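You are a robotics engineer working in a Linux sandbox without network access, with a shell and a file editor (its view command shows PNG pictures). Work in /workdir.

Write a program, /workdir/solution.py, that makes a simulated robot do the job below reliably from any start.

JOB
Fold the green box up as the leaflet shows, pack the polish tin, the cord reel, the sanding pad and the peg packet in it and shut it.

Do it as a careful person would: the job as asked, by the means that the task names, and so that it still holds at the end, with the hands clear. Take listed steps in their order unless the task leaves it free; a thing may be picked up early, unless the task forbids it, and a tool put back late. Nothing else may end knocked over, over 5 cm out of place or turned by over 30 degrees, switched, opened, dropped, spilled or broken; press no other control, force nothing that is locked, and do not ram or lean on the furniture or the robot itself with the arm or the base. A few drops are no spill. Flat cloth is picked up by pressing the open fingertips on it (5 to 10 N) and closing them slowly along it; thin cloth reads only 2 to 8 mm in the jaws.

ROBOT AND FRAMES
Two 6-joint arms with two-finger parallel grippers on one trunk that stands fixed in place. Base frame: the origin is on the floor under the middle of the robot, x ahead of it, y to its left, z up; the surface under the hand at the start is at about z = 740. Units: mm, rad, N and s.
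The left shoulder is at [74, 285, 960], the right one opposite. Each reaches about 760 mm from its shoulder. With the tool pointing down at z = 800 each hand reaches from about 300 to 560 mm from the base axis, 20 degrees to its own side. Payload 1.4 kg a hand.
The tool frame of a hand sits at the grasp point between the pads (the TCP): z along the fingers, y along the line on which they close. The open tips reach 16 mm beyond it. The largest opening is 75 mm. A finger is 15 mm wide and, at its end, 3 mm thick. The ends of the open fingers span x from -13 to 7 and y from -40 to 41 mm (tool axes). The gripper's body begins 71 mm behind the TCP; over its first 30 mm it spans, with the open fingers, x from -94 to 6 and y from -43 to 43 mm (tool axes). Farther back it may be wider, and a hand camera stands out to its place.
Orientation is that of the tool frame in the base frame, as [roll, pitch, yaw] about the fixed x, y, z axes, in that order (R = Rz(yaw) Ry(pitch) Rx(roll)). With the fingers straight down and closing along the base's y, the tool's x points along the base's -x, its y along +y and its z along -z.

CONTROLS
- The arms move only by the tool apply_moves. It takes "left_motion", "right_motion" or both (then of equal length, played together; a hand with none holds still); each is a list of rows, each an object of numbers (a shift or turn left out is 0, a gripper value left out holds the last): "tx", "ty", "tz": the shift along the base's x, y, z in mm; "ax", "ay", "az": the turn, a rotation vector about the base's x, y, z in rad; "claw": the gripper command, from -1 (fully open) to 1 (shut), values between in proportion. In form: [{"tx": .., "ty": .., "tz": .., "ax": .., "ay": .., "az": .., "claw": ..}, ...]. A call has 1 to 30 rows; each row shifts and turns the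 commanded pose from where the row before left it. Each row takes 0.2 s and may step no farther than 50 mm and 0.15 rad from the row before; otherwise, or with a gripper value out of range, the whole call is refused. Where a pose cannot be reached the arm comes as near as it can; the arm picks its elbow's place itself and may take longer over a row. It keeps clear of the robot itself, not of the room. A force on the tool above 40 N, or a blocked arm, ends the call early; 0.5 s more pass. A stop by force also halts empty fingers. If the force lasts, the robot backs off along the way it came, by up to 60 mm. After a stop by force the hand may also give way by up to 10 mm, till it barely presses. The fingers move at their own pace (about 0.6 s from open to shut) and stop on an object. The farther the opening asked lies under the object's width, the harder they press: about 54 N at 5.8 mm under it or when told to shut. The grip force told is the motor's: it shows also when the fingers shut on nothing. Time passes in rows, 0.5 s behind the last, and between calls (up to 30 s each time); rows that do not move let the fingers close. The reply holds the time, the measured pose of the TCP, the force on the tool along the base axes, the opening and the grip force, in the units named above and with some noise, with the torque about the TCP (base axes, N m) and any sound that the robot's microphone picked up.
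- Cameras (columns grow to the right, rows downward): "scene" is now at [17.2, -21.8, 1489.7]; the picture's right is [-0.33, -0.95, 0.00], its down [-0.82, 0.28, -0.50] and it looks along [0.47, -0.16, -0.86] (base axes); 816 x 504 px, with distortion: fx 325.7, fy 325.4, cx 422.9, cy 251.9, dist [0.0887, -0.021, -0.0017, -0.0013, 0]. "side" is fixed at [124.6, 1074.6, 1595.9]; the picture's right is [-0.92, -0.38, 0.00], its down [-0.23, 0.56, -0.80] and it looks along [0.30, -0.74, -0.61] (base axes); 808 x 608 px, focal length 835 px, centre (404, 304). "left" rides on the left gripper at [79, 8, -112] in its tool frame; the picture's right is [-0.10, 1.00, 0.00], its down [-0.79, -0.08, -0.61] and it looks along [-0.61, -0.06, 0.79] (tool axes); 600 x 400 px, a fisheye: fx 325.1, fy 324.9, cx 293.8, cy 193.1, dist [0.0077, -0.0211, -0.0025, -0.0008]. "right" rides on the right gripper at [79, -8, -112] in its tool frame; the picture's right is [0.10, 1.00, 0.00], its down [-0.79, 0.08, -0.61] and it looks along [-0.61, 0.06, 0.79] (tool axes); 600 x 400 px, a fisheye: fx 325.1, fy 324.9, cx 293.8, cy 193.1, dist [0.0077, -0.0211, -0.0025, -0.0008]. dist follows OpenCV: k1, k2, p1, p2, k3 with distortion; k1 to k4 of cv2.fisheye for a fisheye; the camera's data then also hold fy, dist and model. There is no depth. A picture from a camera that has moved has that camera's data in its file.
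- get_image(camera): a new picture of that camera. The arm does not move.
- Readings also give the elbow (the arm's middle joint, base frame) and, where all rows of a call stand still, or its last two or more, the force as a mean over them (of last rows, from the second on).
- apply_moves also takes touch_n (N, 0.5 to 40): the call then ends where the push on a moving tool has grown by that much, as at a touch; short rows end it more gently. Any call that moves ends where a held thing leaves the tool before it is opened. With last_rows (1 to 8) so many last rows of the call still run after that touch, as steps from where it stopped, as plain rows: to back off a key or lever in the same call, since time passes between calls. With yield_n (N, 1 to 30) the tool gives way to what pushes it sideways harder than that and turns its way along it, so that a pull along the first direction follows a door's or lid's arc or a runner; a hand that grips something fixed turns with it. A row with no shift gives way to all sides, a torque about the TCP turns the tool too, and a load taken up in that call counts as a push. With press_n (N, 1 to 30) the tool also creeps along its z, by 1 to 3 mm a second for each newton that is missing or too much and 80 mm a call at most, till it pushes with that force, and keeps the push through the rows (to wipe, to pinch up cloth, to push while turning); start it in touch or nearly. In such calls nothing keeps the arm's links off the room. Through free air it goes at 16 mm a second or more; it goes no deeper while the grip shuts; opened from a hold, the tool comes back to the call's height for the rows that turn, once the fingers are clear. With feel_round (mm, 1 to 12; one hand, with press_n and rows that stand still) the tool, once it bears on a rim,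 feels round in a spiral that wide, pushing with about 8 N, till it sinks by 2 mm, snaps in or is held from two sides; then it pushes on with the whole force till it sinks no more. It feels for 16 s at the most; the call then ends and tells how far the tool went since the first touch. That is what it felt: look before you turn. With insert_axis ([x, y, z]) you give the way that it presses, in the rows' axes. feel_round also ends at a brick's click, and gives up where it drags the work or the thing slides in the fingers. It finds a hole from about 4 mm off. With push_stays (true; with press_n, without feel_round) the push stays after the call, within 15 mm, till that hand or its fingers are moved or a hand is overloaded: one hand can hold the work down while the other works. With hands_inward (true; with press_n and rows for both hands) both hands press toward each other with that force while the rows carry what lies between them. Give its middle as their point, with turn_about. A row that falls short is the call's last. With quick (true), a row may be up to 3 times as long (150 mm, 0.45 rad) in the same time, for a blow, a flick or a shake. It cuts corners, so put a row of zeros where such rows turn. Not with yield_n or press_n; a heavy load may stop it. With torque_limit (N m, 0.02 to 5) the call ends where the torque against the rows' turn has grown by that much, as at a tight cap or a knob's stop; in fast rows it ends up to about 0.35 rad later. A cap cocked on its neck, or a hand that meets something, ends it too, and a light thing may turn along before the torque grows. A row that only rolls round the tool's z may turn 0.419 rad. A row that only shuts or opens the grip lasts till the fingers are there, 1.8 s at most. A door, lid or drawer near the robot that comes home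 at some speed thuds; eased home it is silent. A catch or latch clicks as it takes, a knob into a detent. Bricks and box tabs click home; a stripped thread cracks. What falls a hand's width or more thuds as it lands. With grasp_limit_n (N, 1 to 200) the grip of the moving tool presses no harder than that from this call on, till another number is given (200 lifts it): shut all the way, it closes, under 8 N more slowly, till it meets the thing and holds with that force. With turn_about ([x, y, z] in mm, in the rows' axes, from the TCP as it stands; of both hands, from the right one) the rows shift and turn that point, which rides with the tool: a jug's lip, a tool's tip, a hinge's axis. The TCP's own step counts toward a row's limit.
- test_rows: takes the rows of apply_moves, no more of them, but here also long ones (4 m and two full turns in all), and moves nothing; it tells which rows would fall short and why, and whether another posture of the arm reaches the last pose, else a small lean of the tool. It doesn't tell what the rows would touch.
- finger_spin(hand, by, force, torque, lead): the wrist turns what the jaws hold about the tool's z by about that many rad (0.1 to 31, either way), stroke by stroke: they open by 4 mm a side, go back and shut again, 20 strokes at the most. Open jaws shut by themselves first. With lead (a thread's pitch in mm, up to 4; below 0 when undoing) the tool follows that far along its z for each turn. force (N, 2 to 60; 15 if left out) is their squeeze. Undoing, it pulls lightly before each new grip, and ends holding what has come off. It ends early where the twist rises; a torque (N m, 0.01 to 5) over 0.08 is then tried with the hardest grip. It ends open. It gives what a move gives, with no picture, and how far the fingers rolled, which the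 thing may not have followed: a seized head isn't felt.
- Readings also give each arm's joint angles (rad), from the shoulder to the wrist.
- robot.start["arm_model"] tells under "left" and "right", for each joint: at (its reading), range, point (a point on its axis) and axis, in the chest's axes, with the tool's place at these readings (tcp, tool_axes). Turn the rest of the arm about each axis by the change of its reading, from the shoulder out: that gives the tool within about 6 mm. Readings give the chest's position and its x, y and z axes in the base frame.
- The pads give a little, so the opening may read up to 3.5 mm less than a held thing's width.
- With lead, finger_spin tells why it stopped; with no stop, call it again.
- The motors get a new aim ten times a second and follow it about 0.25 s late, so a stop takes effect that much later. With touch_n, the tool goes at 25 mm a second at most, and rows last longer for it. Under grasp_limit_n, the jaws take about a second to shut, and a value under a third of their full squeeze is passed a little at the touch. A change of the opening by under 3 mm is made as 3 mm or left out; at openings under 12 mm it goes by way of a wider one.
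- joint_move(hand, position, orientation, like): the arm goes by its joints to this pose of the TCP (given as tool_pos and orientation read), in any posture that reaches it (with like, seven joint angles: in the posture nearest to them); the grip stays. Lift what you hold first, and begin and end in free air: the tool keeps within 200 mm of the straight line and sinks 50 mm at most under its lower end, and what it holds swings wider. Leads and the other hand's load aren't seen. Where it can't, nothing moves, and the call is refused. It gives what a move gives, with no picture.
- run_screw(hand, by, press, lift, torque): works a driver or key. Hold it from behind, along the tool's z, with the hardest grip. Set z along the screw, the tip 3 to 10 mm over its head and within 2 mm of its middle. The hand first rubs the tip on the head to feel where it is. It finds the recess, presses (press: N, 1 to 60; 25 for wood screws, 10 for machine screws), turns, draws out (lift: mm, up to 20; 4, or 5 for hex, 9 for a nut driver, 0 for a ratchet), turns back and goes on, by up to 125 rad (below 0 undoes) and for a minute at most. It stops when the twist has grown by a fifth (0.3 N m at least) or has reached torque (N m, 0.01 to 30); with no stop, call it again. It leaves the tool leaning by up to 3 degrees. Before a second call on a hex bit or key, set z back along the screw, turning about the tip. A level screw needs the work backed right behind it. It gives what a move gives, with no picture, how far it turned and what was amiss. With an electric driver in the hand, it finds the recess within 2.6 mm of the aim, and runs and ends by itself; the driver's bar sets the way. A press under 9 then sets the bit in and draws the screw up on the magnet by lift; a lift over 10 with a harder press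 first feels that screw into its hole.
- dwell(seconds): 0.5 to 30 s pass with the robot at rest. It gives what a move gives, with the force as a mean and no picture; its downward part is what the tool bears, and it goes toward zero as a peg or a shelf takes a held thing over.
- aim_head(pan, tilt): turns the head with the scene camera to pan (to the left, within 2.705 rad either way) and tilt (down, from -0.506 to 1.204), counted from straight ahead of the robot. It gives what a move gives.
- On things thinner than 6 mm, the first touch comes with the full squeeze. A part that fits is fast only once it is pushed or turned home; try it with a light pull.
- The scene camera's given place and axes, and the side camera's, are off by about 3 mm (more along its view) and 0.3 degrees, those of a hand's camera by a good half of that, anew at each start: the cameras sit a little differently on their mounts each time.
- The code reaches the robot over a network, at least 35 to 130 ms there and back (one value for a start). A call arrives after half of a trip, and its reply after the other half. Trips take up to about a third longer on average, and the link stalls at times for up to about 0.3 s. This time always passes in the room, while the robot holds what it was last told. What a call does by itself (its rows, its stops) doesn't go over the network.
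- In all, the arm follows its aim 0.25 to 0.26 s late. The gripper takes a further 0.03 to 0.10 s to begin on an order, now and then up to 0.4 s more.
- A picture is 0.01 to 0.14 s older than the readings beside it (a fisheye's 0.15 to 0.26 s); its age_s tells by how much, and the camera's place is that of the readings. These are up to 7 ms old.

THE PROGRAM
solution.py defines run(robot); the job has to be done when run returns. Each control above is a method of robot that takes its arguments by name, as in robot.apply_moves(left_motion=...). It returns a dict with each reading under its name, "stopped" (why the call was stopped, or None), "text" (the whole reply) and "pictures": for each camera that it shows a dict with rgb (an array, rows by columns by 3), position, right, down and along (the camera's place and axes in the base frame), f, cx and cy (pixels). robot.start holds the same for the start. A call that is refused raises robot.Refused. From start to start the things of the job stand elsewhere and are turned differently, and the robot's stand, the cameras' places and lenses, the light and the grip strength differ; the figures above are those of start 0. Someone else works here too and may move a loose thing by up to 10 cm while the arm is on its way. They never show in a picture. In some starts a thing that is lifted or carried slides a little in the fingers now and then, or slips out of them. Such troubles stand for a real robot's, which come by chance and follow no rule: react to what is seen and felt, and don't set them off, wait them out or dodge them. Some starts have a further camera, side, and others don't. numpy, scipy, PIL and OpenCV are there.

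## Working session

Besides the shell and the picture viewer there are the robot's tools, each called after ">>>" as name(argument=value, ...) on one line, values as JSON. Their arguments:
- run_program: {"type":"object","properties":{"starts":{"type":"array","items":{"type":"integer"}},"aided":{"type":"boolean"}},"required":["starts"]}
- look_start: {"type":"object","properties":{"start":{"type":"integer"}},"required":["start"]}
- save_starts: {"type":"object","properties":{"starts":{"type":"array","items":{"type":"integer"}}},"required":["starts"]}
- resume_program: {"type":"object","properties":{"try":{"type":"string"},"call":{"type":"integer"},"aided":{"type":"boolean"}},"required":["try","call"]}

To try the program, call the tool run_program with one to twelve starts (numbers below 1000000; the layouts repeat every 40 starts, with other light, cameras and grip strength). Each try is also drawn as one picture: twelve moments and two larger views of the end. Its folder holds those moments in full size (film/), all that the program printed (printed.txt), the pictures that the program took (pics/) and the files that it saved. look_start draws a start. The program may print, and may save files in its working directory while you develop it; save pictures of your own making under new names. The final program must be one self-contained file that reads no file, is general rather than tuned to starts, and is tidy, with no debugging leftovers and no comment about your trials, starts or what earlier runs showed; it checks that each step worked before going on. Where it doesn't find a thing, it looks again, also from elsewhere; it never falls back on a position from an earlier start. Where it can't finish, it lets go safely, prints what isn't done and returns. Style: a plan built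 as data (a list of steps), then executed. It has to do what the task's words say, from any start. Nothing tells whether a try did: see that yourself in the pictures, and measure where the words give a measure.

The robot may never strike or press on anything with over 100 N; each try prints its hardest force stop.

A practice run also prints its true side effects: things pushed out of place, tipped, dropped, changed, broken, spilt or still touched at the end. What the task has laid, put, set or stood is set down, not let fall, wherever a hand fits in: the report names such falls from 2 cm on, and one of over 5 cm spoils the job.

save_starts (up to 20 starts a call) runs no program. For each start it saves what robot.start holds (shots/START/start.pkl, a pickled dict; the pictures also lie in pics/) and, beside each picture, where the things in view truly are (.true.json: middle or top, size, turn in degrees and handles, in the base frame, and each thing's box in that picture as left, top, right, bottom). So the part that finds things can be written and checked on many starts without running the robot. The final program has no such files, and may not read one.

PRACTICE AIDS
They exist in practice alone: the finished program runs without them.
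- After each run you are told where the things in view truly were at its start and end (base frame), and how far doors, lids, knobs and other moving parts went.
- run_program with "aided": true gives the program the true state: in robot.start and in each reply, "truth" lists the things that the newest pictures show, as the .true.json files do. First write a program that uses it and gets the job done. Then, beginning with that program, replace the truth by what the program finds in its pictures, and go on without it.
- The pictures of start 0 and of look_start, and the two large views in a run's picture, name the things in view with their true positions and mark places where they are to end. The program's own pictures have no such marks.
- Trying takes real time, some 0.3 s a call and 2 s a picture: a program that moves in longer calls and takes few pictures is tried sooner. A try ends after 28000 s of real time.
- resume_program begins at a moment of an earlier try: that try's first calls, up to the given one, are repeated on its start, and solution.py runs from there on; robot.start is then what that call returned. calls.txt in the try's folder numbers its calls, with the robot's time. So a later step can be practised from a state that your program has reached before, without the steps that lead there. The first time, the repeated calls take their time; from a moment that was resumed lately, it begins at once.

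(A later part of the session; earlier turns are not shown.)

```bash
cd /workdir && cat src/p3.py src/p4.py
```

```text
# ---------------------------------------------------------------- the robot

class Key:
    """A place in some frame for a point of the hand, with the hand's turn, its opening and its push."""

    def __init__(self, frame, p, R, opening=None, push=(0, 0, 0), tip=TIP, rows=1, grip=False):
        self.p, self.R, self.push = at(frame, p), frame[:3, :3] @ R, frame[:3, :3] @ push
        self.opening, self.tip, self.rows, self.grip = opening, vec(*tip), rows, grip

    @property
    def pose(self):
        return pose(self.R, self.p - self.R @ self.tip)

    def but(self, shift=0, **changes):
        key = copy.copy(self)
        vars(key).update(changes, p=self.p + shift)
        return key

    def back(self, length):
        """The key drawn back along the fingers, with no push."""
        return self.but(-length * self.R[:, 2], push=np.zeros(3), rows=1)

    def over(self, height, **changes):
        """The same key at a height above the bench, with no push."""
        return self.but(vec(0, 0, TABLE + height - self.p[2]), **{'push': np.zeros(3), 'rows': 1, **changes})


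class Stopped(Trouble):
    """The robot has ended a move early."""


def row_between(start, end):
    return dict(zip(('tx', 'ty', 'tz', 'ax', 'ay', 'az'), (apart(end, start) / (1, 1, 1, 200, 200, 200)).tolist()))


class Rig:
    """The robot, with what is known of its errors, of the bench and of the things on it."""

    def __init__(self, robot):
        self.robot, self.reading = robot, dict(robot.start)
        self.arms = {hand: Arm(hand, inv(self.read(hand)) @ camera_pose(robot.start['pictures'][hand])) for hand in HANDS}
        self.command = {hand: self.read(hand) for hand in HANDS}
        self.jaws = {hand: self.opening(hand) for hand in HANDS}
        self.last = {hand: Key(self.read(hand), (0, 0, 0), np.eye(3), tip=(0, 0, 0)) for hand in HANDS}
        self.head_error, self.sightings, self.placements, self.colours = np.zeros(6), [], [], {}
        self.box, self.bench, self.things, self.sounds, self.retry = Box(x=400, y=100), None, {}, [], 0

    def call(self, control, **arguments):
        reply = getattr(self.robot, control)(**arguments)
        self.reading.update(reply)
        self.sounds += re.findall(r'click', reply['text'])
        return reply

    def wait(self, seconds):
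        self.call('dwell', seconds=seconds)

    def read(self, hand):
        return pose(Rotation.from_euler('xyz', self.reading[hand + '_orientation']).as_matrix(), self.reading[hand + '_tool_pos'])

    def opening(self, hand):
        return self.reading[hand + '_opening']

    def tool(self, hand):
        return self.arms[hand].tool(backward(hand, self.read(hand)))

    def miss(self, hand, key):
        """How far the hand's point is short of the key."""
        return key.p - at(self.tool(hand), key.tip)

    # ------------------------------------------------------------ moving

    def aim(self, hand, key):
        """The joint angles to ask for: the soft joints give the push when they are held back from them."""
        q = self.arms[hand].joints(key.pose)
        T, points, axes = forward(hand, q)
        return np.clip(q + np.cross(axes, at(T, key.tip) - points) @ key.push / 1000 / STIFFNESS, LOW, HIGH)

    def path(self, hand, start, key, count):
        """Poses from start to the key: the tool turns as the joints would take it, and goes round the trunk on long ways."""
        q0, q1, poses = backward(hand, start), self.aim(hand, key), [start]
        a, b = start[:3, 3], forward(hand, q1)[0][:3, 3]
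        for t in np.linspace(0, 1, count + 1)[1:]:
            p = a + t * (b - a)
            if norm(b - a) > 200:
                p[:2] *= max(1, min(380, norm(a[:2]) + t * (norm(b[:2]) - norm(a[:2]))) / norm(p[:2]))
            T = pose(forward(hand, q0 + t * (q1 - q0))[0][:3, :3], p)
            poses.append(forward(hand, np.clip(backward(hand, T), LOW, HIGH))[0])
        return poses

    def rows(self, hand, key, step):
        """The rows that take a hand to a key, each with the pose that it starts from."""
        count, size = key.rows, 1
        while size >= 1:
            count = int(np.ceil(count * size))
            poses = self.path(hand, self.command[hand], key, count)
            size = 0.999 * max(max(norm(d[:3]) / step, norm(d[3:]) / 24) for d in map(apart, poses[1:], poses))
        rows = list(map(row_between, poses, poses[1:]))
        if key.grip or key.opening is not None:
            openings = np.zeros(count) if key.grip else np.linspace(self.jaws[hand], key.opening, count + 1)[1:]
            for row, opening in zip(rows, openings):
                row['claw'] = float(np.clip(1 - opening / 37.5, -1, 1))
            self.jaws[hand] = openings[-1]
        self.command[hand], self.last[hand] = poses[-1], key
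        return zip(rows, poses)

    def go(self, hand, *keys, step=20, retries=2, **options):
        """Take a hand through the keys. After a stop, try the rest again; a place just out of reach is passed over."""
        if self.last[hand].grip:
            self.jaws[hand] = self.opening(hand)
        plan = [(row, start, index) for index, key in enumerate(keys) for row, start in self.rows(hand, key, step)]
        for first in range(0, len(plan), 30):
            part = plan[first:first + 30]
            reply = self.call('apply_moves', **{hand + '_motion': [row for row, _, _ in part]}, **options)
            stop, short = reply['stopped'], re.search(r'out of reach.*', reply['text'])
            if stop or short:
                number = re.search(r'row (\d+)', stop or short.group())
                _, self.command[hand], index = part[min(int(number.group(1)), len(part)) - 1 if number else 0]
                gap, rest = norm(self.miss(hand, keys[index])), keys[index + (not stop):]
                self.jaws[hand], self.last[hand] = self.opening(hand), self.here(hand, keys[index])
                if stop:
                    self.take_up()
                if stop and not retries:
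                    raise Stopped(stop)
                if not stop and gap > 12:
                    raise Trouble('a place is out of reach')
                return self.go(hand, *rest, step=step, retries=retries - bool(stop), **options)

    def take_up(self):
        """A stop leaves both hands slack where they are: a hand that was holding something down presses again."""
        self.sync(*HANDS)
        for hand in HANDS:
            if self.last[hand].push.any():
                self.go(hand, self.last[hand], retries=0)

    def here(self, hand, key):
        """The key, moved to where the hand has got to."""
        return key.but(-self.miss(hand, key), R=self.tool(hand)[:3, :3], push=np.zeros(3), opening=None, rows=4)

    def sync(self, *hands):
        """In free air: count further moves from where the hands have got to, which takes out their sag."""
        for hand in hands:
            self.command[hand] = self.read(hand)

    def hover(self, hand, key, height, **changes):
        """Bring the empty hand over a key, with the fingers set for it."""
        self.go(hand, key.over(height, **changes), step=40, grasp_limit_n=200)
        if abs(self.opening(hand) - self.jaws[hand]) > 6:
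            self.wait(1)
        self.sync(hand)

    def lift(self, hand, height=110):
        """Ease the push off and go straight up."""
        key = self.last[hand].but(push=np.zeros(3), opening=None, grip=False, rows=3)
        if key.p[2] < TABLE + height:
            self.go(hand, key.but(vec(0, 0, 4)), key.over(height), step=25)

    def park(self, *hands):
        for hand in hands:
            self.lift(hand)
            key = Key(BENCH, (280, 1.4 * SHOULDER[hand][1], 170), lean(0, 10), 75)
            if norm(key.p - self.last[hand].p) > 1:
                self.go(hand, key, step=45)
                self.sync(hand)

    def servo(self, hand, keys, bias=0, passes=2, mask=1, limit=25, gain=0.9, **options):
        """Go through the keys, shifted by a bias that grows by what the hand falls short of the last."""
        for _ in range(passes):
            self.go(hand, *[key.but(bias) for key in keys], **options)
            keys, miss = keys[-1:], self.miss(hand, keys[-1])
            miss = mask @ miss if np.ndim(mask) else miss
            bias = np.clip(bias + gain * miss, -limit, limit)
            if norm(miss) < 2:
                break
        return bias

    def ease(self, hand, *keys):
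        """The least room that the keys leave the joints; more than 16 degrees is no better."""
        return min(16, *[room(self.aim(hand, key)) for key in keys])

    def fits(self, hand, key, margin=6):
        """Whether the arm reaches the key and keeps off the big things on the bench there."""
        q = self.arms[hand].joints(key.pose)
        if room(q) < margin:
            return False
        balls = self.arms[hand].balls(q, 75)
        return (self.bench.clearance(balls) > balls[:, 3] - 0.35 * (balls[:, 2] - TABLE)).all()

    def allowed(self, hand, *keys, margin=0):
        """Whether the robot itself finds nothing in the way of these keys, were they nearer to it by the margin."""
        poses = [self.command[hand]]
        for key in keys:
            poses += self.path(hand, poses[-1], key.but(vec(-margin, 0, 0)), 2)[1:]
        return 'short by' not in self.call('test_rows', **{hand + '_motion': list(map(row_between, poses, poses[1:]))})['text']

    # ------------------------------------------------------------ looking

    def camera(self, name, given):
        """Where a camera truly is, from the place that the robot gives for it."""
        if name == 'scene':
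            return nudged(given, self.head_error)
        return self.arms[name].camera(backward(name, given @ inv(self.arms[name].mount)))

    def look(self, name):
        picture = self.call('get_image', camera=name)['pictures'][name]
        balls = [arm.balls(backward(hand, self.read(hand)), self.opening(hand))[:-3 if hand == name else None]
                 for hand, arm in self.arms.items()]
        return View(picture, self.camera(name, camera_pose(picture)), np.concatenate(balls))

    def sight(self, name, view, rough=False):
        """Note where a camera was in relation to the box, for the calibration."""
        view.T = self.camera(name, camera_pose(view.picture))
        T, information, share = fit_camera(view, self.box, rough)
        if share < 0.6:
            return False
        weights = inv(np.linalg.cholesky(0.5 * inv(information) + 0.09 * np.eye(6)))
        self.sightings.append((name, camera_pose(view.picture), len(self.placements) - 1, T, weights))
        self.colours.setdefault(name, []).extend(bench_colours(view, self.box)[::10])
        return True

    def adjust(self):
        """Fit the arms' and the head's errors, and the box's places, to all the sightings."""
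        def residuals(x):
            self.arms[LEFT].error, self.arms[RIGHT].error, self.head_error = x[:15], x[15:30], x[30:36]
            moves = [box.frame @ flat(*d) @ inv(box.frame) for box, d in zip(self.placements, x[36:].reshape(-1, 3))]
            return np.concatenate([weights @ apart(self.camera(name, given), moves[i] @ T)
                                   for name, given, i, T, weights in self.sightings])
        x = np.r_[self.arms[LEFT].error, self.arms[RIGHT].error, self.head_error, np.zeros(3 * len(self.placements))]
        spread = np.r_[Arm.SPREAD, Arm.SPREAD, [4] * 3, [1.3] * 3, [8, 8, 2] * len(self.placements)]
        for scale in (20, 2):
            x, _ = settle(residuals, x, spread, scale)
        residuals(x)
        box = self.placements[-1]
        (px, py, _), yaw = at(box.frame, (*x[-3:-1], 0)), box['yaw'] + x[-1]
        return box.but({'x': px, 'y': py, 'yaw': yaw})

    def colour(self, name):
        return np.median(self.colours[name], 0)

    def track(self, *hands, scans=()):
        """Bring the box up to date: its place and its folds; scans name folds to be sought anew, and between which angles."""
        views = [self.look(name) for name in ('scene', *hands)]
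        box, share = self.follow(views, self.box)
        if share < 0.5:
            found = self.follow(views, search_box(views[0], self.box, self.box['yaw'] + np.arange(-60, 61, 6))[1])
            if found[1] > max(0.55, share):
                box, share = found
        for ranges in scans:
            box = scan_folds(views, box, ranges)
        if scans:
            box, share = self.follow(views, box)
        if share < 0.35:
            raise Trouble('the box is not seen')
        self.box = box

    @staticmethod
    def follow(views, box):
        spread = {'x': 10, 'y': 10, 'yaw': 4, **{name: 3 for name in NAMES if box[name]}}
        box, _, share = fit_box(views, box, spread)
        return box, share

    def expect(self, folds):
        self.box = self.box.but(folds)

    def spot(self, name, camera, view, x, y):
        """Look for a thing on the bench within x and y; gives its place, or None."""
        top = Map(view, x, y, THINGS[name][2], 2)
        free = (top.points[..., 0] > self.bench.edge(top.points[..., 1]) - 20) & (self.bench.clearance(top.points) > -10)
        signs = [(2 * like * free - 1) * top.shown for like in likeness(name, top, self.colour(camera), self.box)]
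        score, *place = search_thing(name, top, *signs)
        return vec(*place) if score > LEAST_FIT[name] else None


# ---------------------------------------------------------------- getting ready

def survey(rig):
    """Find the blank, the bench's edge and what else stands there."""
    rig.park(*HANDS)
    for pan, tilt in ((0, 1.0), (0.4, 0.9), (-0.4, 0.9)):
        rig.call('aim_head', pan=pan, tilt=tilt)
        view = rig.look('scene')
        fits = [rig.follow([view], search_box(view, rig.box, np.arange(start, start + 180, 6))[1]) for start in (-90, 90)]
        box, share = max(fits, key=lambda fit: fit[1])
        if share > 0.6:
            rig.box, rig.colours['scene'] = box.but({'yaw': wrap(box['yaw'])}), list(bench_colours(view, box))
            rig.go(RIGHT, Key(BENCH, (310, -130, 190), lean(0, 10), 75), step=45)
            rig.bench = Bench([view, rig.look('scene')], rig.colour('scene'), box)
            return
    raise Trouble('the blank is not found')


def viewpoints(rig, hand, count):
    """Postures, as unlike each other as can be, in which a hand's camera has a good view of the blank."""
    arm, chance, found = rig.arms[hand], np.random.default_rng(len(rig.sightings)), []
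    for u, v, far, toward, tilt, spin in chance.uniform((-60, -120, 170, -180, 0, -110), (60, 260, 340, 180, 40, 110), (2500, 6)):
        R = lean(toward, tilt, spin)
        along = R @ arm.mount[:3, 2]
        key = Key(np.eye(4), at(rig.box.frame, (u, v, 0)) - far * along + R @ (TIP - arm.mount[:3, 3]), R, 75)
        wrist = at(key.pose, (-44, 0, -166))
        if along[2] < -0.6 and 70 < key.p[2] - TABLE < 150 and min(key.p[0], wrist[0]) > 250 and \
                wrist[1] * np.sign(SHOULDER[hand][1]) > -130 and rig.fits(hand, key, 12):
< truncated lines 303-322 >
...            rough = sum(sighting[0] == hand for sighting in rig.sightings) < 4
                if rig.sight(*views[-1], rough) and rough:
                    rig.adjust()
        rig.park(hand)
    for _ in range(2):
        rig.box = rig.placements[-1] = rig.adjust()
        del rig.sightings[known:]
        for view in views:
            rig.sight(*view)
    box = rig.adjust()
    rig.track()
    if norm(apart(rig.box.frame, box.frame)) > 6:
        del rig.sightings[known:]
        raise Trouble('the blank has moved')
    if min(sum(sighting[0] == hand for sighting in rig.sightings) for hand in HANDS) < count * 0.6:
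        raise Trouble('too few views of the blank')


# ---------------------------------------------------------------- moving the box

WORK_Y = 10
INWARD = {LEFT: -90, RIGHT: 90}
HEEL = (5, 0, 16)


def work_x(rig, flap=0):
    """Where the box is best worked on; further in if the fingers are to raise a flap that ends so far before its middle."""
    edge = rig.bench.edge(WORK_Y)
    return max(np.clip(edge + 155, 378, 385), edge + 95, edge + flap + 23, 394 * bool(flap))


def route(rig, x, y=WORK_Y):
    """Places by which the box can be slid to its work place, clear of what stands there and safely on the bench."""
    box, middle = rig.box, vec(0, 60, 0)
    X, Y = np.meshgrid(np.arange(200, 661, 15.), np.arange(-100, 501, 15.), indexing='ij')
    grid = np.stack([X, Y, 0 * X], -1)
    rim = box.but({'x': 0, 'y': 0, 'yaw': 0}).place(RIM_PANEL, RIM_POINT)[::8] - middle
    ends = at(box.frame, middle), at(flat(x, y), middle)
    options = []
    for turn in (-wrap(box['yaw']), -wrap(box['yaw']) + 360 * np.sign(wrap(box['yaw']))):
        count = int(max(abs(turn) / 10, norm((ends[1] - ends[0])[:2]) / 25)) + 1
        cost, totals = norm((grid - ends[0])[..., :2], axis=-1) ** 2, []
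        for t in np.linspace(0, 1, count + 1)[1:]:
            points = grid[:, :, None] + rim @ rz(box['yaw'] + t * turn).T
            faults = (25 - rig.bench.clearance(points).min(-1), rig.bench.edge(Y) + 85 - X, 130 - points[..., 0].min(-1))
            totals.append(cost)
            cost = minimum_filter(cost, 5) + sum(np.maximum(fault, 0) ** 2 for fault in faults) + 30 + \
                norm((grid - ends[0] - t * (ends[1] - ends[0]))[..., :2], axis=-1) ** 2 / 100
        spots = [ends[1]]
        for total in totals[:0:-1]:
            near = np.abs(grid - spots[-1])[..., :2].max(-1) < 38
            spots.append(grid[near][total[near].argmin()])
        yaws = box['yaw'] + turn * np.linspace(0, 1, count + 1)[1:]
        frames = [BENCH @ flat(*spot[:2], yaw) @ flat(*-middle[:2]) for spot, yaw in zip(spots[::-1], yaws)]
        options.append((cost[norm((grid - ends[1])[..., :2], axis=-1) < 12].min(), [box.frame] + frames))
    return min(options, key=lambda option: option[0])[1]


def facing(hand, tilt):
    """The turn of a hand that reaches in from its own side."""
    return lean(INWARD[hand], tilt, INWARD[hand])


class Grip:
    """A way for a hand to stand astride a standing side, near its crease."""

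    def __init__(self, hand, su, v, spin=None, tilt=30):
        spin = INWARD[hand] if spin is None else spin
        self.hand, self.su, self.v, self.R = hand, su, v, lean(spin, tilt, spin)

    def key(self, frame, opening=3, angle=90, push=0, **more):
        point = (self.su * (86.5 + 8 * cos(angle)), self.v, HALF + 8 * sin(angle))
        return Key(frame, point, ry(self.su * (90 - angle)) @ self.R, opening, (0, 0, -push), HEEL, grip=opening <= 3, **more)

    def take(self, rig):
        frame = rig.box.frame
        rig.hover(self.hand, self.key(frame, 58), 100)
        rig.go(self.hand, self.key(frame, 58), self.key(frame, 16, rows=4), self.key(frame, rows=5), grasp_limit_n=200)
        if not 1 < rig.opening(self.hand) < 5:
            raise Trouble('the side is not in the fingers')


def standing(rig):
    return [su for su in SIDE if rig.box[SIDE[su]] > 35]


def choose_grip(rig, frames):
    """The grip that can follow the route farthest, and the part of the route that it can follow."""
    def ease(grip, frame):
        key = grip.key(frame)
        if key.p[0] < 255 or not rig.fits(grip.hand, key) or not rig.fits(grip.hand, key.over(100)):
            return 0
        return min(room(rig.arms[grip.hand].joints(key.pose)), 30)

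    choices = []
    for way in product(HANDS, standing(rig), (-35, 35), (-90, 90), (30, 8)):
        grip = Grip(*way)
        eases = list(takewhile(bool, (ease(grip, frame) for frame in frames)))
        if len(eases) > 1:
            choices.append((len(eases) + min(eases) / 40 + 0.1 * (grip.hand == LEFT), grip, frames[:len(eases)]))
    for _, grip, part in sorted(choices, key=lambda choice: -choice[0]):
        rig.park(*[hand for hand in HANDS if hand != grip.hand])
        if rig.allowed(grip.hand, grip.key(part[0]).over(100), *map(grip.key, part[::3] + part[-1:]), grip.key(part[-1]).over(100)):
            return grip, part
    raise Trouble('the box is out of reach')


def tow(rig, frames):
    """Take the box by a standing side and bring it along its route, as far as one hand can follow."""
    grip, frames = choose_grip(rig, frames)
    grip.take(rig)
    bias = rig.servo(grip.hand, [grip.key(frame, rows=2) for frame in frames], mask=LEVEL, step=14)
    end, opened = frames[-1], grip.key(frames[-1], 50, rows=5)
    rig.go(grip.hand, opened.but(bias), opened.over(100))
    rig.expect({'x': end[0, 3], 'y': end[1, 3], 'yaw': np.degrees(np.arctan2(end[1, 0], end[0, 0]))})


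def place_box(rig, flap=0, y=WORK_Y):
    """Bring the box to where both hands can work on it."""
    x = work_x(rig, flap)
    for _ in range(6):
        if -5 < rig.box['x'] - x < 14 and abs(rig.box['y'] - y) < 20 and abs(wrap(rig.box['yaw'])) < 7:
            return
        tow(rig, route(rig, x + 2, y))
        rig.park(*HANDS)
        rig.track()
    raise Trouble('the box will not go to its place')


def slide(rig, hand, start, shift, force):
    """Press the fingertips on something and draw it along."""
    down = vec(0, 0, -force)
    push = down + 0.45 * force * shift / norm(shift)
    rig.hover(hand, start, 95)
    rig.go(hand, start.but(vec(0, 0, 12)), start.but(push=down, rows=4), start.but(push=push, rows=2),
           start.but(shift, push=push), start.but(shift, push=down, rows=3), step=12)
    rig.lift(hand)


def nudge_blank(rig):
    """Slide the flat blank toward where the left hand can raise a side."""
    shift = vec(work_x(rig, 140) - rig.box['x'], 0.3 * (170 - rig.box['y']), 0) * 1.3
    for tilt, (u, v) in product((10, 30), ((0, 60), (-60, 60), (60, 60))):
        start = Key(rig.box.frame, (u, v, 3), rz(-rig.box['yaw']) @ lean(0, tilt), 0)
        if rig.fits(LEFT, start) and rig.fits(LEFT, start.but(shift)):
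            slide(rig, LEFT, start, shift, 8)
            rig.expect({'x': rig.box['x'] + 0.7 * shift[0], 'y': rig.box['y'] + 0.7 * shift[1]})
            rig.park(LEFT)
            rig.track()
            return
    raise Trouble('the blank is out of reach')


# ---------------------------------------------------------------- moving the things

GRASP = (0, 0, 13)


def in_box(rig, place):
    return np.abs(at(inv(rig.box.frame), (*place[:2], TABLE))[:2]).max() < 72 and rig.box['front wall'] > 80


def find_things(rig):
    """Bring the places of the things up to date; missing ones are looked for by the hand's camera too."""
    rig.park(*HANDS)
    view = rig.look('scene')
    places = {name: rig.spot(name, 'scene', view, (140, 840), (-600, 500)) for name in THINGS}
    for x, y in [(rig.box['x'] - 30, rig.box['y'] - 30), *product((300, 480), (-420, -220))]:
        missing = [name for name, place in places.items() if place is None]
        key = Key(BENCH, (x, y, 140), lean(0, 10 if x < 400 else 25), 75)
        if missing and rig.fits(RIGHT, key):
            rig.go(RIGHT, key, key.but(rows=2), step=40)
            view = rig.look(RIGHT)
            places.update({name: rig.spot(name, RIGHT, view, (x - 120, x + 360), (y - 220, y + 220)) for name in missing})
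    rig.things = {name: place for name, place in places.items() if place is not None}


def outline_gap(points, name, place):
    """How near some points come to a thing."""
    hull = footprint(name, *place)[:, :2].astype(np.float32)
    return -max(cv2.pointPolygonTest(hull, (float(x), float(y)), True) for x, y, *_ in points)


def fingers_free(rig, name, key):
    """Whether the open fingers come down clear of the other things and of the box's standing parts."""
    points = at(key.pose, [(x, side * (key.opening / 2 + y), 8) for x in (-22, -5, 10) for side in (-1, 1) for y in (0, 8)])
    rim = rig.box.place(RIM_PANEL, RIM_POINT)
    return (norm(points[:, None, :2] - rim[rim[:, 2] > TABLE + 10, :2], axis=-1) > 6).all() and \
        all(outline_gap(points, other, place) > 5 for other, place in rig.things.items() if other != name)


def find_grasp(rig, name, goals, tilts):
    """Keys to take a thing where it stands and to set it down at the first goal (a frame) that can be served.

    An oblong thing may be taken somewhat askew: it turns straight as the fingers shut.
    """
    x, y, yaw = rig.things[name]
    for askew, tilt, opening in product((0, 15, -15, 30, -30), tilts, (75, THINGS[name][1] + 16)):
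        if opening < 75 and askew or is_round(name) and askew not in (0, 15):
            continue
        for spin in sorted(askew + (np.arange(-120, 121, 30) if is_round(name) else wrap(yaw, 180) + vec(-180, 0, 180)), key=abs):
            take = Key(BENCH, (x, y, 7 + 2 * HALF * in_box(rig, (x, y))), lean(spin, tilt, spin), opening, tip=GRASP)
            if rig.fits(RIGHT, take) and rig.fits(RIGHT, take.over(75)) and fingers_free(rig, name, take):
                leaves = (Key(goal, (0, 0, 7), lean(0, tilt), tip=GRASP) for goal in goals)
                leave = next((key for key in leaves if rig.fits(RIGHT, key) and rig.fits(RIGHT, key.over(85))), None)
                if leave and rig.allowed(RIGHT, take.over(75), take.but(vec(-8, 0, 0)), take.over(75), leave.over(85), leave):
                    return take, leave
    return None


def close_in(rig, name, goals, tilts):
    """Bring the open hand over a thing and check its place with the hand's camera; gives the grasp, if there is one."""
    for _ in range(5):
        grasp = find_grasp(rig, name, goals, tilts)
        if not grasp:
            return None
        (take, leave), (x, y, yaw) = grasp, rig.things[name]
        rig.hover(RIGHT, take, 75)
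        rig.wait(0.5)
        place = rig.spot(name, RIGHT, rig.look(RIGHT), (x - 130, x + 130), (y - 130, y + 130))
        if place is None:
            break
        shift, turn = vec(*place[:2] - (x, y), 0), 0 if is_round(name) else wrap(place[2] - yaw, 180)
        rig.things[name] = vec(*place[:2], yaw + turn)
        if norm(shift) < 15 and abs(turn) < 18:
            return take.but(shift, R=rz(turn) @ take.R), leave
    raise Trouble(f'the {name} is not where it was')


def carry(rig, name, grasp, height):
    """Take the thing that lies under the hand and set it down."""
    (take, leave), width = grasp, THINGS[name][1]
    rig.servo(RIGHT, [take.over(35), take.but(rows=3)], mask=LEVEL, limit=6)
    rig.go(RIGHT, rig.last[RIGHT].but(grip=True, rows=6), grasp_limit_n=20)
    if not width - 8 < rig.opening(RIGHT) < width + 4:
        raise Trouble(f'the {name} is not in the fingers')
    leave = leave.but(grip=True)
    rig.go(RIGHT, take.over(height, grip=True), leave.over(height), retries=0)
    rig.sync(RIGHT)
    rig.go(RIGHT, leave.but(vec(0, 0, 10)), leave.but(push=vec(0, 0, -1.5), rows=3), retries=0)
    rig.go(RIGHT, leave.but(grip=False, opening=rig.opening(RIGHT) + 11, rows=4), leave.over(110, grip=False))


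def draw_nearer(rig, name):
    """Slide a thing that cannot be grasped where it stands, with the fingertips hooked over its far edge."""
    x, y, yaw = rig.things[name]
    away = vec(x, y) - SHOULDER[RIGHT][:2]
    toward, length = np.degrees(np.arctan2(away[1], away[0])), np.clip(norm(away) - 510, 60, 150)
    for turn, tilt, share in product((0, 25, -25, 50, -50, 90, -90), (40, 50, 60, 66), (1, 0.6)):
        way = vec(cos(toward + turn), sin(toward + turn), 0)
        rim = max(d for d in range(45) if outline_gap([vec(x, y, 0) + d * way], name, (x, y, yaw)) < 0)
        start = Key(BENCH, vec(x, y, 12) + (rim + 16) * way, lean(toward, tilt, toward - 90), 0)
        shift = -share * (length + 16) * way
        track = vec(x, y, 0) + np.linspace(0, 1, 6)[1:, None] * shift
        free = all(outline_gap(track, other, place) > 40 for other, place in rig.things.items() if other != name)
        keys = [start.over(95), start, start.but(shift), start.but(shift).over(110)]
        if free and box_gap(track, [rig.box.frame]) > 35 and all(rig.fits(RIGHT, key, 4) for key in keys) and rig.allowed(RIGHT, *keys):
            return slide(rig, RIGHT, start, shift, 3)
    raise Trouble(f'the {name} is out of reach')


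def box_gap(points, frames):
    """How near some points come to the flat blank at any of these places."""
    rim = np.concatenate([at(frame, RIM_POINT[::4]) for frame in frames])
    return norm(np.asarray(points)[:, None, :2] - rim[:, :2], axis=-1).min()


def in_the_way(rig, points, frames):
    """Whether some points lie where the box is to pass, or where the hands work round it."""
    x, y = np.asarray(points).T[:2]
    return box_gap(points, frames) < 30 or \
        ((x > work_x(rig) - 175) & (x < work_x(rig, 134) + 175) & (y > WORK_Y - 255)).any()


def set_aside(rig, name, frames):
    """Move a thing to a free spot out of the way, where it can be taken well."""
    x, y, _ = rig.things[name]
    spots = [(sx, sy) for sx in range(340, 620, 15) for sy in range(-470, -100, 15)
             if sx > rig.bench.edge(sy) + 55 and rig.bench.clearance((sx, sy)) > 75
             and all(outline_gap([(sx, sy)], other, place) > 58 for other, place in rig.things.items() if other != name)
             and not in_the_way(rig, footprint(name, sx, sy, 0), frames)]
    spots.sort(key=lambda spot: np.hypot(spot[0] - x, 0.5 * (spot[1] - y)) + abs(spot[0] - 440)
               + 10 * max(0, 65 - rig.bench.clearance(spot, sure=True)))
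    grasp = close_in(rig, name, [BENCH @ flat(*spot) for spot in spots], (10, 22, 0, -15, 33, 42))
    if grasp:
        carry(rig, name, grasp, 45)
    else:
        draw_nearer(rig, name)


def clear_way(rig):
    """Set the things aside that lie where the box is to be worked on."""
    frames = route(rig, work_x(rig) + 2)
    for _ in range(10):
        find_things(rig)
        names = [name for name, place in rig.things.items() if in_the_way(rig, footprint(name, *place), frames)]
        if not names:
            return
        set_aside(rig, min(names, key=lambda name: norm(rig.things[name][:2] - SHOULDER[RIGHT][:2])), frames)
    raise Trouble('the things are still in the way')
```

```bash
cd /workdir && tail -15 runs/097_start43/out.txt; grep -h FLAP runs/097_*/out.txt | cut -c1-170; diff <(sed -n '/^def pinch_up/,/^def break_crease/p' tmp/src_093/p5.py) <(sed -n '/^def pinch_up/,/^def break_crease/p' src/p5.py)
```

```text
    ~~~~~~^^^^^^^^^^^^^^^^^^^^^^^^^^^^^^^^^^^^^^^^^^^^^^^^^^^^^^^^^^^^^^^^^^^^^^^^^^^^^^^^^^^^^^^^^^^^^^^
  File "solution.py", line 1985, in go
    try: _go(self, hand, *keys, **o)
         ~~~^^^^^^^^^^^^^^^^^^^^^^^^
  File "solution.py", line 1897, in go0
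    else: _go0(self, hand, *keys, **k)
          ~~~~^^^^^^^^^^^^^^^^^^^^^^^^
  File "solution.py", line 750, in go
    return self.go(hand, *rest, step=step, retries=retries - bool(stop), **options)
           ~~~~~~~^^^^^^^^^^^^^^^^^^^^^^^^^^^^^^^^^^^^^^^^^^^^^^^^^^^^^^^^^^^^^^^^^
  File "solution.py", line 1989, in go
    if D.get('flap') and keys[-1].grip: D['line'].append(f"{self.opening(hand):.0f}")
                         ~~~~^^^^
IndexError: tuple index out of range

[73] FLAP 19 ns l 5 BAD the flap has not com 34s moved 4 (0)| (0)| 56 18 0 (0)|
[131] FLAP 17 fs l 5 OK 90s moved 14 (0)| (0)| 72 72 71 71 71 70 69 69 69 69 (1)| 63 63 63 63 63 62 62 62 63 62 (1)| (12)| 60 59 58 54 49 43 29 9 3
[187] FLAP 19 fw l 5 OK 87s moved 4 (0)| (0)| 69 69 68 66 66 66 66 66 66 65 (1)| 64 63 63 62 62 62 62 62 62 62 (1)| (17)| 64 62 56 46 32 16 2
[248] FLAP 17 IW r 28 BAD the flap has not com 99s moved 28 (1+-0)| (3+-1)| 68 67 67 67 67 66 66 66 66 64 (3+-2)| 67 67 66 65 64 64 63 63 63 63 (3+-1)| (3+-1)| 67 67 66 6
[81] FLAP 19 fs l 5 BAD the flap has not com 48s moved 6 (0)| (0)| 70 67 65 62 60 60 58 39 19 0 (0)|
[142] FLAP 17 fw l 5 BAD the flap has not com 97s moved 6 (0)| (0)| 68 68 67 66 66 66 66 66 64 64 (1)| 63 63 62 62 62 62 61 60 60 60 (1)| (8)| 62 61 60 59 56 54 52 50 44 
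[172] FLAP 17 IW r 5 OK 45s moved 1 (4+-1)| (8+-1)| 69 69 66 66 64 62 58 50 42 30 3
[88] FLAP 19 ns l 5 OK 60s moved 9 (0)| (6)| 69 61 58 54 50 45 (7)| 59 54 50 46 43 42 38 35 22 2
[145] FLAP 17 fs l 5 OK 89s moved 5 (0)| (0)| 69 69 68 67 67 67 67 67 67 67 (1)| 68 67 67 67 67 67 66 65 66 65 (1)| (14)| 64 61 57 52 45 32 10 2
[174] FLAP 19 fw l 5 BAD the flap has not com 42s moved 5 (0)| (0)| 66 62 60 55 50 39 19 0 (0)|
[234] FLAP 17 IW r 16 BAD the flap has not com 99s moved 31 (4+-1)| (7+-1)| 65 65 63 63 62 62 60 60 59 57 (9+1)| 63 63 61 61 58 58 53 52 45 38 (11+1)| (8+1)| 61 60 58 58 
[76] FLAP 17 ns l 5 OK 40s moved 3 (2)| (16)| 69 69 65 62 55 42 20 3
[132] FLAP 19 fs l 5 OK 89s moved 10 (0)| (0)| 71 71 71 71 71 69 69 69 69 68 (1)| 66 65 65 65 65 65 65 65 65 65 (1)| (14)| 64 60 57 52 39 21 3
[193] FLAP 17 fw l 5 BAD the flap has not com 93s moved 5 (0)| (0)| 57 56 56 56 56 54 54 54 54 54 (2)| 56 55 55 55 55 55 54 53 53 53 (2)| (1)| 50 49 49 49 49 47 47 47 47 
[223] FLAP 19 IW l 5 OK 45s moved 6 (6+-1)| (8+-1)| 60 60 59 57 55 51 47 44 29 11 3
[93] FLAP 19 ns l 5 BAD the flap has not com 69s moved 9 (10)| (19)| 69 67 61 48 31 22 18 (48)| 62 39 16 8 (50)| (52)| STOP (52)|
[126] FLAP 17 fs l 5 OK 51s moved 11 (4)| (16)| 64 62 58 52 34 17 12 (47)| 54 30 2 2
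[182] FLAP 19 fw l 5 OK 90s moved 2 (0)| (0)| 65 65 62 62 62 62 62 62 62 61 (1)| 64 63 62 61 61 60 60 60 60 60 (1)| (16)| 59 54 51 45 31 12 2
[211] FLAP 17 IW l 5 OK 44s moved 7 (6+-1)| (9+-1)| 66 65 64 62 60 56 50 41 20 2
[76] FLAP 19 ns l 5 OK 38s moved 2 (0)| (14)| 70 65 61 55 46 31 15 3
[137] FLAP 17 fs l 16 BAD the flap has not com 90s moved 3 (0)| (0)| 70 70 70 66 65 65 65 64 64 64 (1)| 68 68 68 65 66 64 64 63 63 63 (1)| (0)| 70 70 70 66 66 66 66 66 66
[193] FLAP 19 fw l 5 OK 87s moved 5 (0)| (0)| 68 68 68 66 66 65 65 64 64 64 (1)| 66 65 65 64 64 63 63 63 63 62 (2)| (18)| 64 60 53 43 31 16 3
[96] FLAP 19 fs l 5 OK 73s moved 4 (1)| (1)| STOP (1)| 68 68 68 68 68 68 68 68 68 68 (2)| (16)| 65 63 59 53 33 16 2
[88] FLAP 19 ns l 5 BAD the flap has not com 54s moved 9 (0)| (0)| 74 73 73 73 73 72 71 71 55 38 (-0)| 59 41 23 0 (0)|
[149] FLAP 17 fs l 5 BAD the flap has not com 92s moved 14 (0)| (0)| 64 63 63 63 63 63 62 62 61 60 (1)| 58 58 58 56 56 56 56 55 55 55 (1)| (0)| 56 55 55 55 55 54 53 53 53
[174] FLAP 19 fw l 10 OK 37s moved 2 (4)| (19)| 59 49 42 25 2 3
[235] FLAP 17 nw l 5 BAD the flap has not com 89s moved 4 (0)| (0)| 68 68 68 67 66 65 65 65 65 65 (0)| 69 68 66 66 65 65 65 65 65 64 (0)| (3)| 68 67 67 66 66 66 66 64 64 
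1c1
< def pinch_up(rig, hand, crease, length, inset, tops=(18, 24)):
---
> def pinch_up(rig, hand, crease, length, inset, tops=(20, 25)):
4c4,5
<     First the hand rolls up with the edge caught on the finger's low corner; then it rocks while the fingers shut.
---
>     First the hand rolls up with the edge caught on the finger's low corner, which gives the flap a set;
>     then it rocks while the fingers shut.
6,7c7,8
<     def key(roll, opening, press=22, side=0, x=inset, **more):
<         return crease.key((x, 3), -roll, opening, push=(side, -press), toe=7 * bool(top), **more)
---
>     def key(roll, opening, press=PRESS, side=0, x=inset, toe=7, **more):
>         return crease.key((x, 3), -roll, opening, push=(side, -press), toe=toe, **more)
9,12c10,12
<     def squeeze():
<         rig.go(hand, key(dip, wide).over(40), key(dip, wide).over(8), key(dip, wide, 0, rows=2), key(dip, wide, rows=3))
<         rig.go(hand, key(dip, wide - 9, side=3, rows=5, grip=True), grasp_limit_n=16)
<         return rig.opening(hand)
---
>     def land(roll, toe):
>         low = key(roll, wide, 0, toe=toe, rows=2)
>         rig.go(hand, low.over(40), low.over(8), low, key(roll, wide, toe=toe, rows=4), retries=0)
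14,17c14,18
<     def prise(span):
<         if span > length + 4:
<             rolls = *np.linspace(dip, top, 5)[1:], top
<             rig.go(hand, *[key(roll, span - 0.15 * roll, 22 - roll / 7, rows=2, grip=True) for roll in rolls], retries=0)
---
>     def prise(top):
>         land(dip, 7)
>         rolls = [key(roll, wide - 10 - 0.15 * roll, PRESS - roll / 9, rows=2, grip=True) for roll in (*np.linspace(0.5, top, 4)[1:], top)]
>         rig.go(hand, key(dip, wide - 3, side=3, rows=3, grip=True), key(0.5, wide - 9, side=3, rows=9, grip=True), *rolls,
>                rolls[-1].but(grip=False, opening=wide, rows=1), key(top, wide, 6, rows=2), grasp_limit_n=SQUEEZE, retries=0)
19c20,22
<     def rock_shut(span):
---
>     def rock_shut():
>         land(-2, 0)
>         rig.go(hand, key(-2, wide - 9, side=3, toe=0, rows=5, grip=True), grasp_limit_n=SQUEEZE, retries=0)
21,23c24,28
<             if span > 0.6 * length and rig.miss(hand, key(dip, span)) @ crease.frame[:3, 0] < inset + 3:
<                 rig.go(hand, key(dip, span - 4, side=2, pitch=13 * (-1) ** turn, rows=4, grip=True), retries=0)
<                 span = rig.opening(hand)
---
>             span = rig.opening(hand)
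>             if span > 0.6 * length and rig.miss(hand, key(-2, span, toe=0)) @ crease.frame[:3, 0] < inset + 3:
>                 rig.go(hand, key(-2, span - 4, side=2, toe=0, pitch=13 * (-1) ** turn, rows=4, grip=True), retries=0)
>         if 1.2 < rig.opening(hand) < 0.7 * length:
>             rig.go(hand, key(0, 3, 14, x=0, toe=0, rows=6, grip=True), key(0, 3, 10, x=0, toe=0, rows=3, grip=True), grasp_limit_n=22, retries=0)
25c30
<     top, wide, dip = tops[0], min(75, length + inset + 8), (-2, -1.2, -2.8)[rig.retry % 3]
---
>     wide, dip = min(75, length + inset + 8), (-3.4, -4.1, -2.8)[rig.retry % 3]
28c33
<     for top in (*tops, 0, tops[-1], 0, tops[-1], 0):
---
>     for top in (*tops, 0, 0, tops[-1], 0):
30,34c35,37
<             (prise if top else rock_shut)(squeeze())
<             if 1.2 < rig.opening(hand) < 0.7 * length:
<                 top = 0
<                 rig.go(hand, key(0, 3, 14, x=0, rows=6, grip=True), key(0, 3, 10, x=0, rows=3, grip=True), grasp_limit_n=22, retries=0)
<         if 1.2 < rig.opening(hand) < 8:
---
>             prise(top) if top else rock_shut()
>         span = rig.opening(hand)
>         if 1.2 < span < 8:
36c39
<         loose = rig.last[hand].but(grip=False, opening=min(rig.opening(hand) + 12, wide), push=vec(0, 0, -8), rows=3)
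---
>         loose = rig.last[hand].but(grip=False, opening=min(span + 12, wide), push=vec(0, 0, -5), rows=3)
37a41,42
>         if span <= 1.2:
>             break
```

```bash
cd /workdir && cut -c1-190 runs/093_start64/out.txt | sed -n 1,60p; echo ......; cut -c1-190 runs/093_start68/out.txt | sed -n 1,50p
```

```text
[0] === 0 find the blank t=0 real=0
[6]   edge (np.float64(204.0), np.float64(1.3877787807814457e-17)) at 472,317,171 err 2.3,3.4,0.1 
[6] === 1 calibrate roughly t=7 real=15
[8]   track  at 472,317,171 err 2.3,3.4,0.1  sh=0.99
[50]   track  at 472,317,171 err -0.5,-2.6,0.1  sh=0.99
[50]   cal 13 [0.1 0.1 1.1 -2.8 -3.7 0.0 -1.2 1.3 2.4 0.7 -1.4 -0.0 -1.2 -0.5 0.8] [-4.3 2.5 -1.0 20.7 0.5 -12.3 17.5 0.8 -0.9 -2.4 -1.5 2.2 2.4 1.1 -0.3] [-5.3 -0.6 3.4 -1.1 -0.1 -0.6]
[50] === 2 clear the way t=62 real=149
[55]   spot sanding pad right [312.0 -92.0 126.0] err [-2.0 -6.0 2.0]
[55]   carry sanding pad 45
[66]   spot cord reel right [422.0 -252.0 0.0] err [-1.0 -8.0 0.0]
[66]   carry cord reel 45
[77]   spot cord reel right [338.0 -274.0 0.0] err [-1.0 -7.0 0.0]
[77]   carry cord reel 45
[89]   spot cord reel right [340.0 -274.0 0.0] err [1.0 -7.0 0.0]
[89]   carry cord reel 45
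[101]   spot cord reel right [340.0 -276.0 0.0] err [1.0 -8.0 0.0]
[101]   carry cord reel 45
[112]   spot cord reel right [340.0 -274.0 0.0] err [0.0 -8.0 0.0]
[112]   carry cord reel 45
[124]   spot cord reel right [336.0 -274.0 0.0] err [0.0 -8.0 0.0]
[124]   carry cord reel 45
[132]   spot sanding pad scene [426.0 -328.0 -6.0] err [-2.0 -3.0 -8.0]
[136]   spot cord reel right [336.0 -272.0 0.0] err [1.0 -9.0 0.0]
[136]   carry cord reel 45
[147]   spot cord reel right [338.0 -276.0 0.0] err [0.0 -9.0 0.0]
[147]   carry cord reel 45
[158]   spot cord reel right [342.0 -274.0 0.0] err [0.0 -8.0 0.0]
[158]   carry cord reel 45
[164]   TROUBLE the things are still in the way
[170]   track  at 472,317,171 err -0.5,-2.6,0.1  sh=0.99
[175]   spot cord reel right [338.0 -276.0 0.0] err [1.0 -9.0 0.0]
[175]   carry cord reel 45
[187]   spot cord reel right [340.0 -276.0 0.0] err [1.0 -9.0 0.0]
[187]   carry cord reel 45
[198]   spot cord reel right [338.0 -276.0 0.0] err [0.0 -9.0 0.0]
[198]   carry cord reel 45
[210]   spot cord reel right [338.0 -274.0 0.0] err [0.0 -7.0 0.0]
[210]   carry cord reel 45
[221]   spot cord reel right [344.0 -276.0 0.0] err [1.0 -8.0 0.0]
[221]   carry cord reel 45
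[232]   spot cord reel right [338.0 -276.0 0.0] err [1.0 -8.0 0.0]
[232]   carry cord reel 45
[244]   spot cord reel right [338.0 -276.0 0.0] err [0.0 -8.0 0.0]
[244]   carry cord reel 45
[252]   spot sanding pad scene [426.0 -328.0 -6.0] err [-2.0 -3.0 -8.0]
[256]   spot cord reel right [340.0 -276.0 0.0] err [0.0 -8.0 0.0]
[256]   carry cord reel 45
[268]   spot cord reel right [340.0 -276.0 0.0] err [0.0 -9.0 0.0]
[268]   carry cord reel 45
[280]   spot cord reel right [340.0 -276.0 0.0] err [0.0 -9.0 0.0]
[280]   carry cord reel 45
[285]   TROUBLE the things are still in the way
[289]   track  at 472,317,171 err -0.5,-2.6,0.1  sh=0.99
[294]   spot cord reel right [338.0 -276.0 0.0] err [0.0 -8.0 0.0]
[294]   carry cord reel 45
[302]   spot sanding pad scene [426.0 -328.0 -6.0] err [-2.0 -3.0 -8.0]
[306]   spot cord reel right [338.0 -276.0 0.0] err [0.0 -8.0 0.0]
[306]   carry cord reel 45
[314]   spot sanding pad scene [426.0 -328.0 -6.0] err [-2.0 -3.0 -8.0]
[319]   spot polish tin right [256.0 88.0 0.0] err [0.0 -2.0 0.0]
......
[0] === 0 find the blank t=0 real=0
[6]   edge (np.float64(356.0), np.float64(1.3877787807814457e-17)) at 491,174,3 err 5.7,4.5,-0.1 
[6] === 1 calibrate roughly t=7 real=16
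[8]   track  at 491,174,3 err 5.8,4.6,-0.1  sh=0.98
[50]   track  at 491,174,3 err 7.1,-0.5,-0.1  sh=0.98
[50]   cal 13 [-0.6 -2.6 1.8 -9.8 -1.6 -10.0 -5.3 4.1 0.6 0.3 1.2 -0.1 -0.2 2.4 0.6] [-0.0 0.5 1.6 -5.9 -4.3 -1.1 -0.3 0.4 3.1 -1.6 0.4 -0.2 -2.5 0.6 0.1] [1.8 -1.4 -0.6 -0.7 0.0 -0.2]
[50] === 2 clear the way t=60 real=139
[51]   spot peg packet scene [702.0 -70.0 105.0] err [10.0 -3.0 0.0]
[51]   spot sanding pad scene [608.0 -214.0 -6.0] err [8.0 -4.0 -6.0]
[51]   spot polish tin scene [482.0 -64.0 0.0] err [7.0 -1.0 0.0]
[55]   spot cord reel right [478.0 -150.0 0.0] err [3.0 -2.0 0.0]
[55]   carry cord reel 45
[63]   spot peg packet scene [702.0 -70.0 105.0] err [10.0 -3.0 0.0]
[63]   spot sanding pad scene [608.0 -214.0 -6.0] err [8.0 -4.0 -6.0]
[63]   spot polish tin scene [482.0 -64.0 0.0] err [7.0 -1.0 0.0]
[67]   spot polish tin right [480.0 -64.0 0.0] err [5.0 -1.0 0.0]
[67]   carry polish tin 45
[74]   spot peg packet scene [702.0 -70.0 105.0] err [10.0 -3.0 0.0]
[74]   spot sanding pad scene [610.0 -214.0 -6.0] err [10.0 -4.0 -6.0]
[74]   spot polish tin scene [446.0 -364.0 0.0] err [7.0 -3.0 0.0]
[78]   spot sanding pad right NONE
[78]   TROUBLE the sanding pad is not where it was
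[84]   track  at 491,174,3 err 7.1,-0.4,-0.1  sh=0.98
[85]   spot peg packet scene [702.0 -70.0 105.0] err [10.0 -3.0 0.0]
[85]   spot sanding pad scene [610.0 -214.0 -6.0] err [10.0 -4.0 -6.0]
[85]   spot polish tin scene [446.0 -364.0 0.0] err [7.0 -3.0 0.0]
[89]   spot sanding pad right NONE
[89]   TROUBLE the sanding pad is not where it was
[95]   track  at 491,174,3 err 7.2,-0.4,-0.1  sh=0.98
[96]   spot peg packet scene [702.0 -70.0 105.0] err [10.0 -3.0 0.0]
[96]   spot sanding pad scene [610.0 -214.0 -6.0] err [10.0 -4.0 -6.0]
[96]   spot polish tin scene [446.0 -364.0 0.0] err [7.0 -3.0 0.0]
[100]   spot sanding pad right NONE
[100]   TROUBLE the sanding pad is not where it was
[100] FAILED clear the way the sanding pad is not where it was
```

```bash
cd /workdir && cut -c1-220 runs/093_start59/out.txt | sed -n '/=== 24/,$p'; echo ......; cut -c1-160 runs/093_start56/out.txt | tail -32; echo ....; cut -c1-200 runs/093_start44/out.txt | sed -n '/=== 3/,$p' | head -50
```

```text
[878] === 24 shut the lid t=1594 real=2807
[880]   raise_lid
[890]   track lr at 404,15,2 err -0.6,-0.5,-0.2 FW=89(-5) WT=92(+12) BW=0(+22) nfe=90(-10) ffe=90(-11) sh=0.77
[899]   track r at 403,16,2 err -0.1,-0.3,0.2 FW=89(-5) WT=92(+12) BW=91 lid=70 nfe=90(-7) nbe=93(-8) ffe=90(-8) sh=0.83
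[903]   track r at 403,12,2 err -0.7,0.5,0.4 FW=89(-5) WT=92(+12) lid=64 nfe=90(-6) nbe=93(-8) ffe=90(-7) sh=0.74
[906]   TEXT stopped in row 11 (right hand): the held thing left the tool
[922]   track lr at 404,2,3 err -0.4,-1.6,-0.9 WT=92(+14) BW=48(+38) lid=48(+45) tuc=78(+10) nfe=90(-10) nbe=89(-9) ffe=90(-10) fbe=89(+7) fw=99(+6) sh=0.53
[922] === 25 take the hands away t=1689 real=2983
[924] END t=1697 real=2991
......
[162]   tow
[171]   track  at 372,10,-2 err 0.3,1.9,0.0  sh=0.97
[171]   TROUBLE the box will not go to its place
[176]   track  at 372,10,-2 err 0.2,1.9,0.0  sh=0.98
[176]   tow
[185]   track  at 372,9,-2 err -0.4,2.3,0.2  sh=0.98
[185]   tow
[194]   track  at 371,11,-2 err 0.2,1.9,0.7  sh=0.98
[194]   tow
[203]   track  at 372,11,-2 err 0.2,2.3,0.7  sh=0.97
[203]   tow
[212]   track  at 371,7,-2 err 0.2,1.9,0.7  sh=0.97
[212]   tow
[221]   track  at 373,7,-1 err -0.4,2.2,0.3  sh=0.98
[221]   tow
[230]   track  at 373,10,-2 err -0.0,2.5,0.5  sh=0.97
[230]   TROUBLE the box will not go to its place
[235]   track  at 373,10,-2 err -0.0,2.4,0.5  sh=0.98
[235]   tow
[244]   track  at 372,8,-2 err -0.4,2.6,0.6  sh=0.97
[244]   tow
[253]   track  at 372,10,-2 err -0.5,2.4,0.6  sh=0.97
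[253]   tow
[262]   track  at 372,9,-2 err -0.5,2.6,0.5  sh=0.98
[262]   tow
[271]   track  at 372,7,-2 err 0.0,2.0,0.6  sh=0.98
[271]   tow
[280]   track  at 370,8,-2 err -0.1,1.8,0.7  sh=0.97
[280]   tow
[289]   track  at 373,8,-1 err -0.1,2.7,0.3  sh=0.98
[289]   TROUBLE the box will not go to its place
[289] FAILED tow the blank to its place the box will not go to its place
....
[86] === 3 raise one side t=125 real=250
[90]   track l at 446,99,24 err -2.5,1.5,-0.4  sh=0.95
[90]   pinch_up left 48 20
[127]   TROUBLE the flap has not come up
[133]   track  at 424,94,21 err -3.7,2.2,0.4  sh=0.98
[137]   track l at 424,94,21 err -2.5,1.5,0.3  sh=0.92
[137]   pinch_up left 48 20
[191]   TROUBLE the flap has not come up
[197]   track  at 431,102,22 err -3.5,1.6,-0.2  sh=0.98
[201]   track l at 431,102,22 err -3.4,0.6,-0.4  sh=0.91
[201]   pinch_up left 48 20
[224]   track l at 430,106,21 err -1.9,0.9,-0.1 ns=63 sh=0.97
[224] === 4 tow the blank to its place t=388 real=756
[224]   tow
[233]   track  at 412,12,1 err -3.8,1.9,0.3  sh=0.99
[233] === 5 calibrate t=412 real=797
[234]   track  at 412,12,1 err -3.9,2.0,0.3  sh=0.99
[299]   track  at 412,12,1 err -3.7,2.5,0.3  sh=0.99
[299]   cal 34 [0.6 2.7 1.5 10.4 2.3 20.9 12.4 -4.3 -0.3 2.1 -4.4 -1.8 -4.0 -1.1 0.1] [1.0 2.5 1.4 3.3 -6.6 -6.1 3.5 5.6 3.1 -0.6 -4.5 -0.2 0.1 -0.0 0.1] [-5.2 -0.6 -1.1 -0.3 0.7 0.1]
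[299] === 6 raise the other side t=483 real=937
[303]   track l at 412,12,1 err -1.0,2.9,0.8 fs=0(+78) sh=0.61
[303] === 7 set the far side upright t=494 real=944
[307]   track r at 412,12,1 err -3.0,2.3,0.4 fs=0(+69) sh=0.73
[324]   track lr at 412,12,2 err -2.8,3.5,-0.5 fs=0(+72) fbe=1(-10) sh=0.79
[328]   track r at 412,12,2 err -2.9,2.1,-0.4 fs=0(+69) fbe=1(-12) sh=0.83
[345]   track lr at 412,12,2 err -2.7,3.3,-0.4 fs=0(+71) fbe=1(-10) sh=0.83
[345]   TROUBLE the far side does not stay upright
[350]   track  at 412,12,2 err -3.1,2.9,-0.4 fs=0(+68) fbe=1(-10) sh=0.94
[354]   track r at 412,12,2 err -2.7,2.2,-0.3 fs=0(+67) fbe=1(-10) sh=0.73
[371]   track lr at 412,12,2 err -2.7,3.3,-0.4 fs=0(+70) fbe=1(-10) sh=0.83
[375]   track r at 412,12,2 err -2.9,2.5,-0.3 fs=0(+68) fbe=1(-11) sh=0.84
[392]   track lr at 412,12,2 err -2.3,3.3,-0.2 fs=0(+71) fbe=1(-10) sh=0.83
[392]   TROUBLE the far side does not stay upright
[397]   track  at 412,12,2 err -2.7,3.0,-0.3 fs=0(+67) fbe=1(-10) sh=0.93
[401]   track r at 412,12,2 err -2.3,2.2,-0.2 fs=0(+67) fbe=1(-10) sh=0.68
[418]   track lr at 413,12,2 err -2.8,3.7,-0.0 fs=0(+70) fbe=1(-10) sh=0.82
[422]   track r at 413,12,2 err -2.9,2.8,0.0 fs=0(+68) fbe=1(-11) sh=0.85
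[430]   TEXT stopped in row 7 (right hand): the force on the tool passed its limit at 43 N (the readings are from after the stop)
[440]   track lr at 413,12,2 err -2.9,3.5,-0.0 fs=0(+69) fbe=1(-9) sh=0.82
[440]   TROUBLE the far side does not stay upright
[440] FAILED set the far side upright the far side does not stay upright
```

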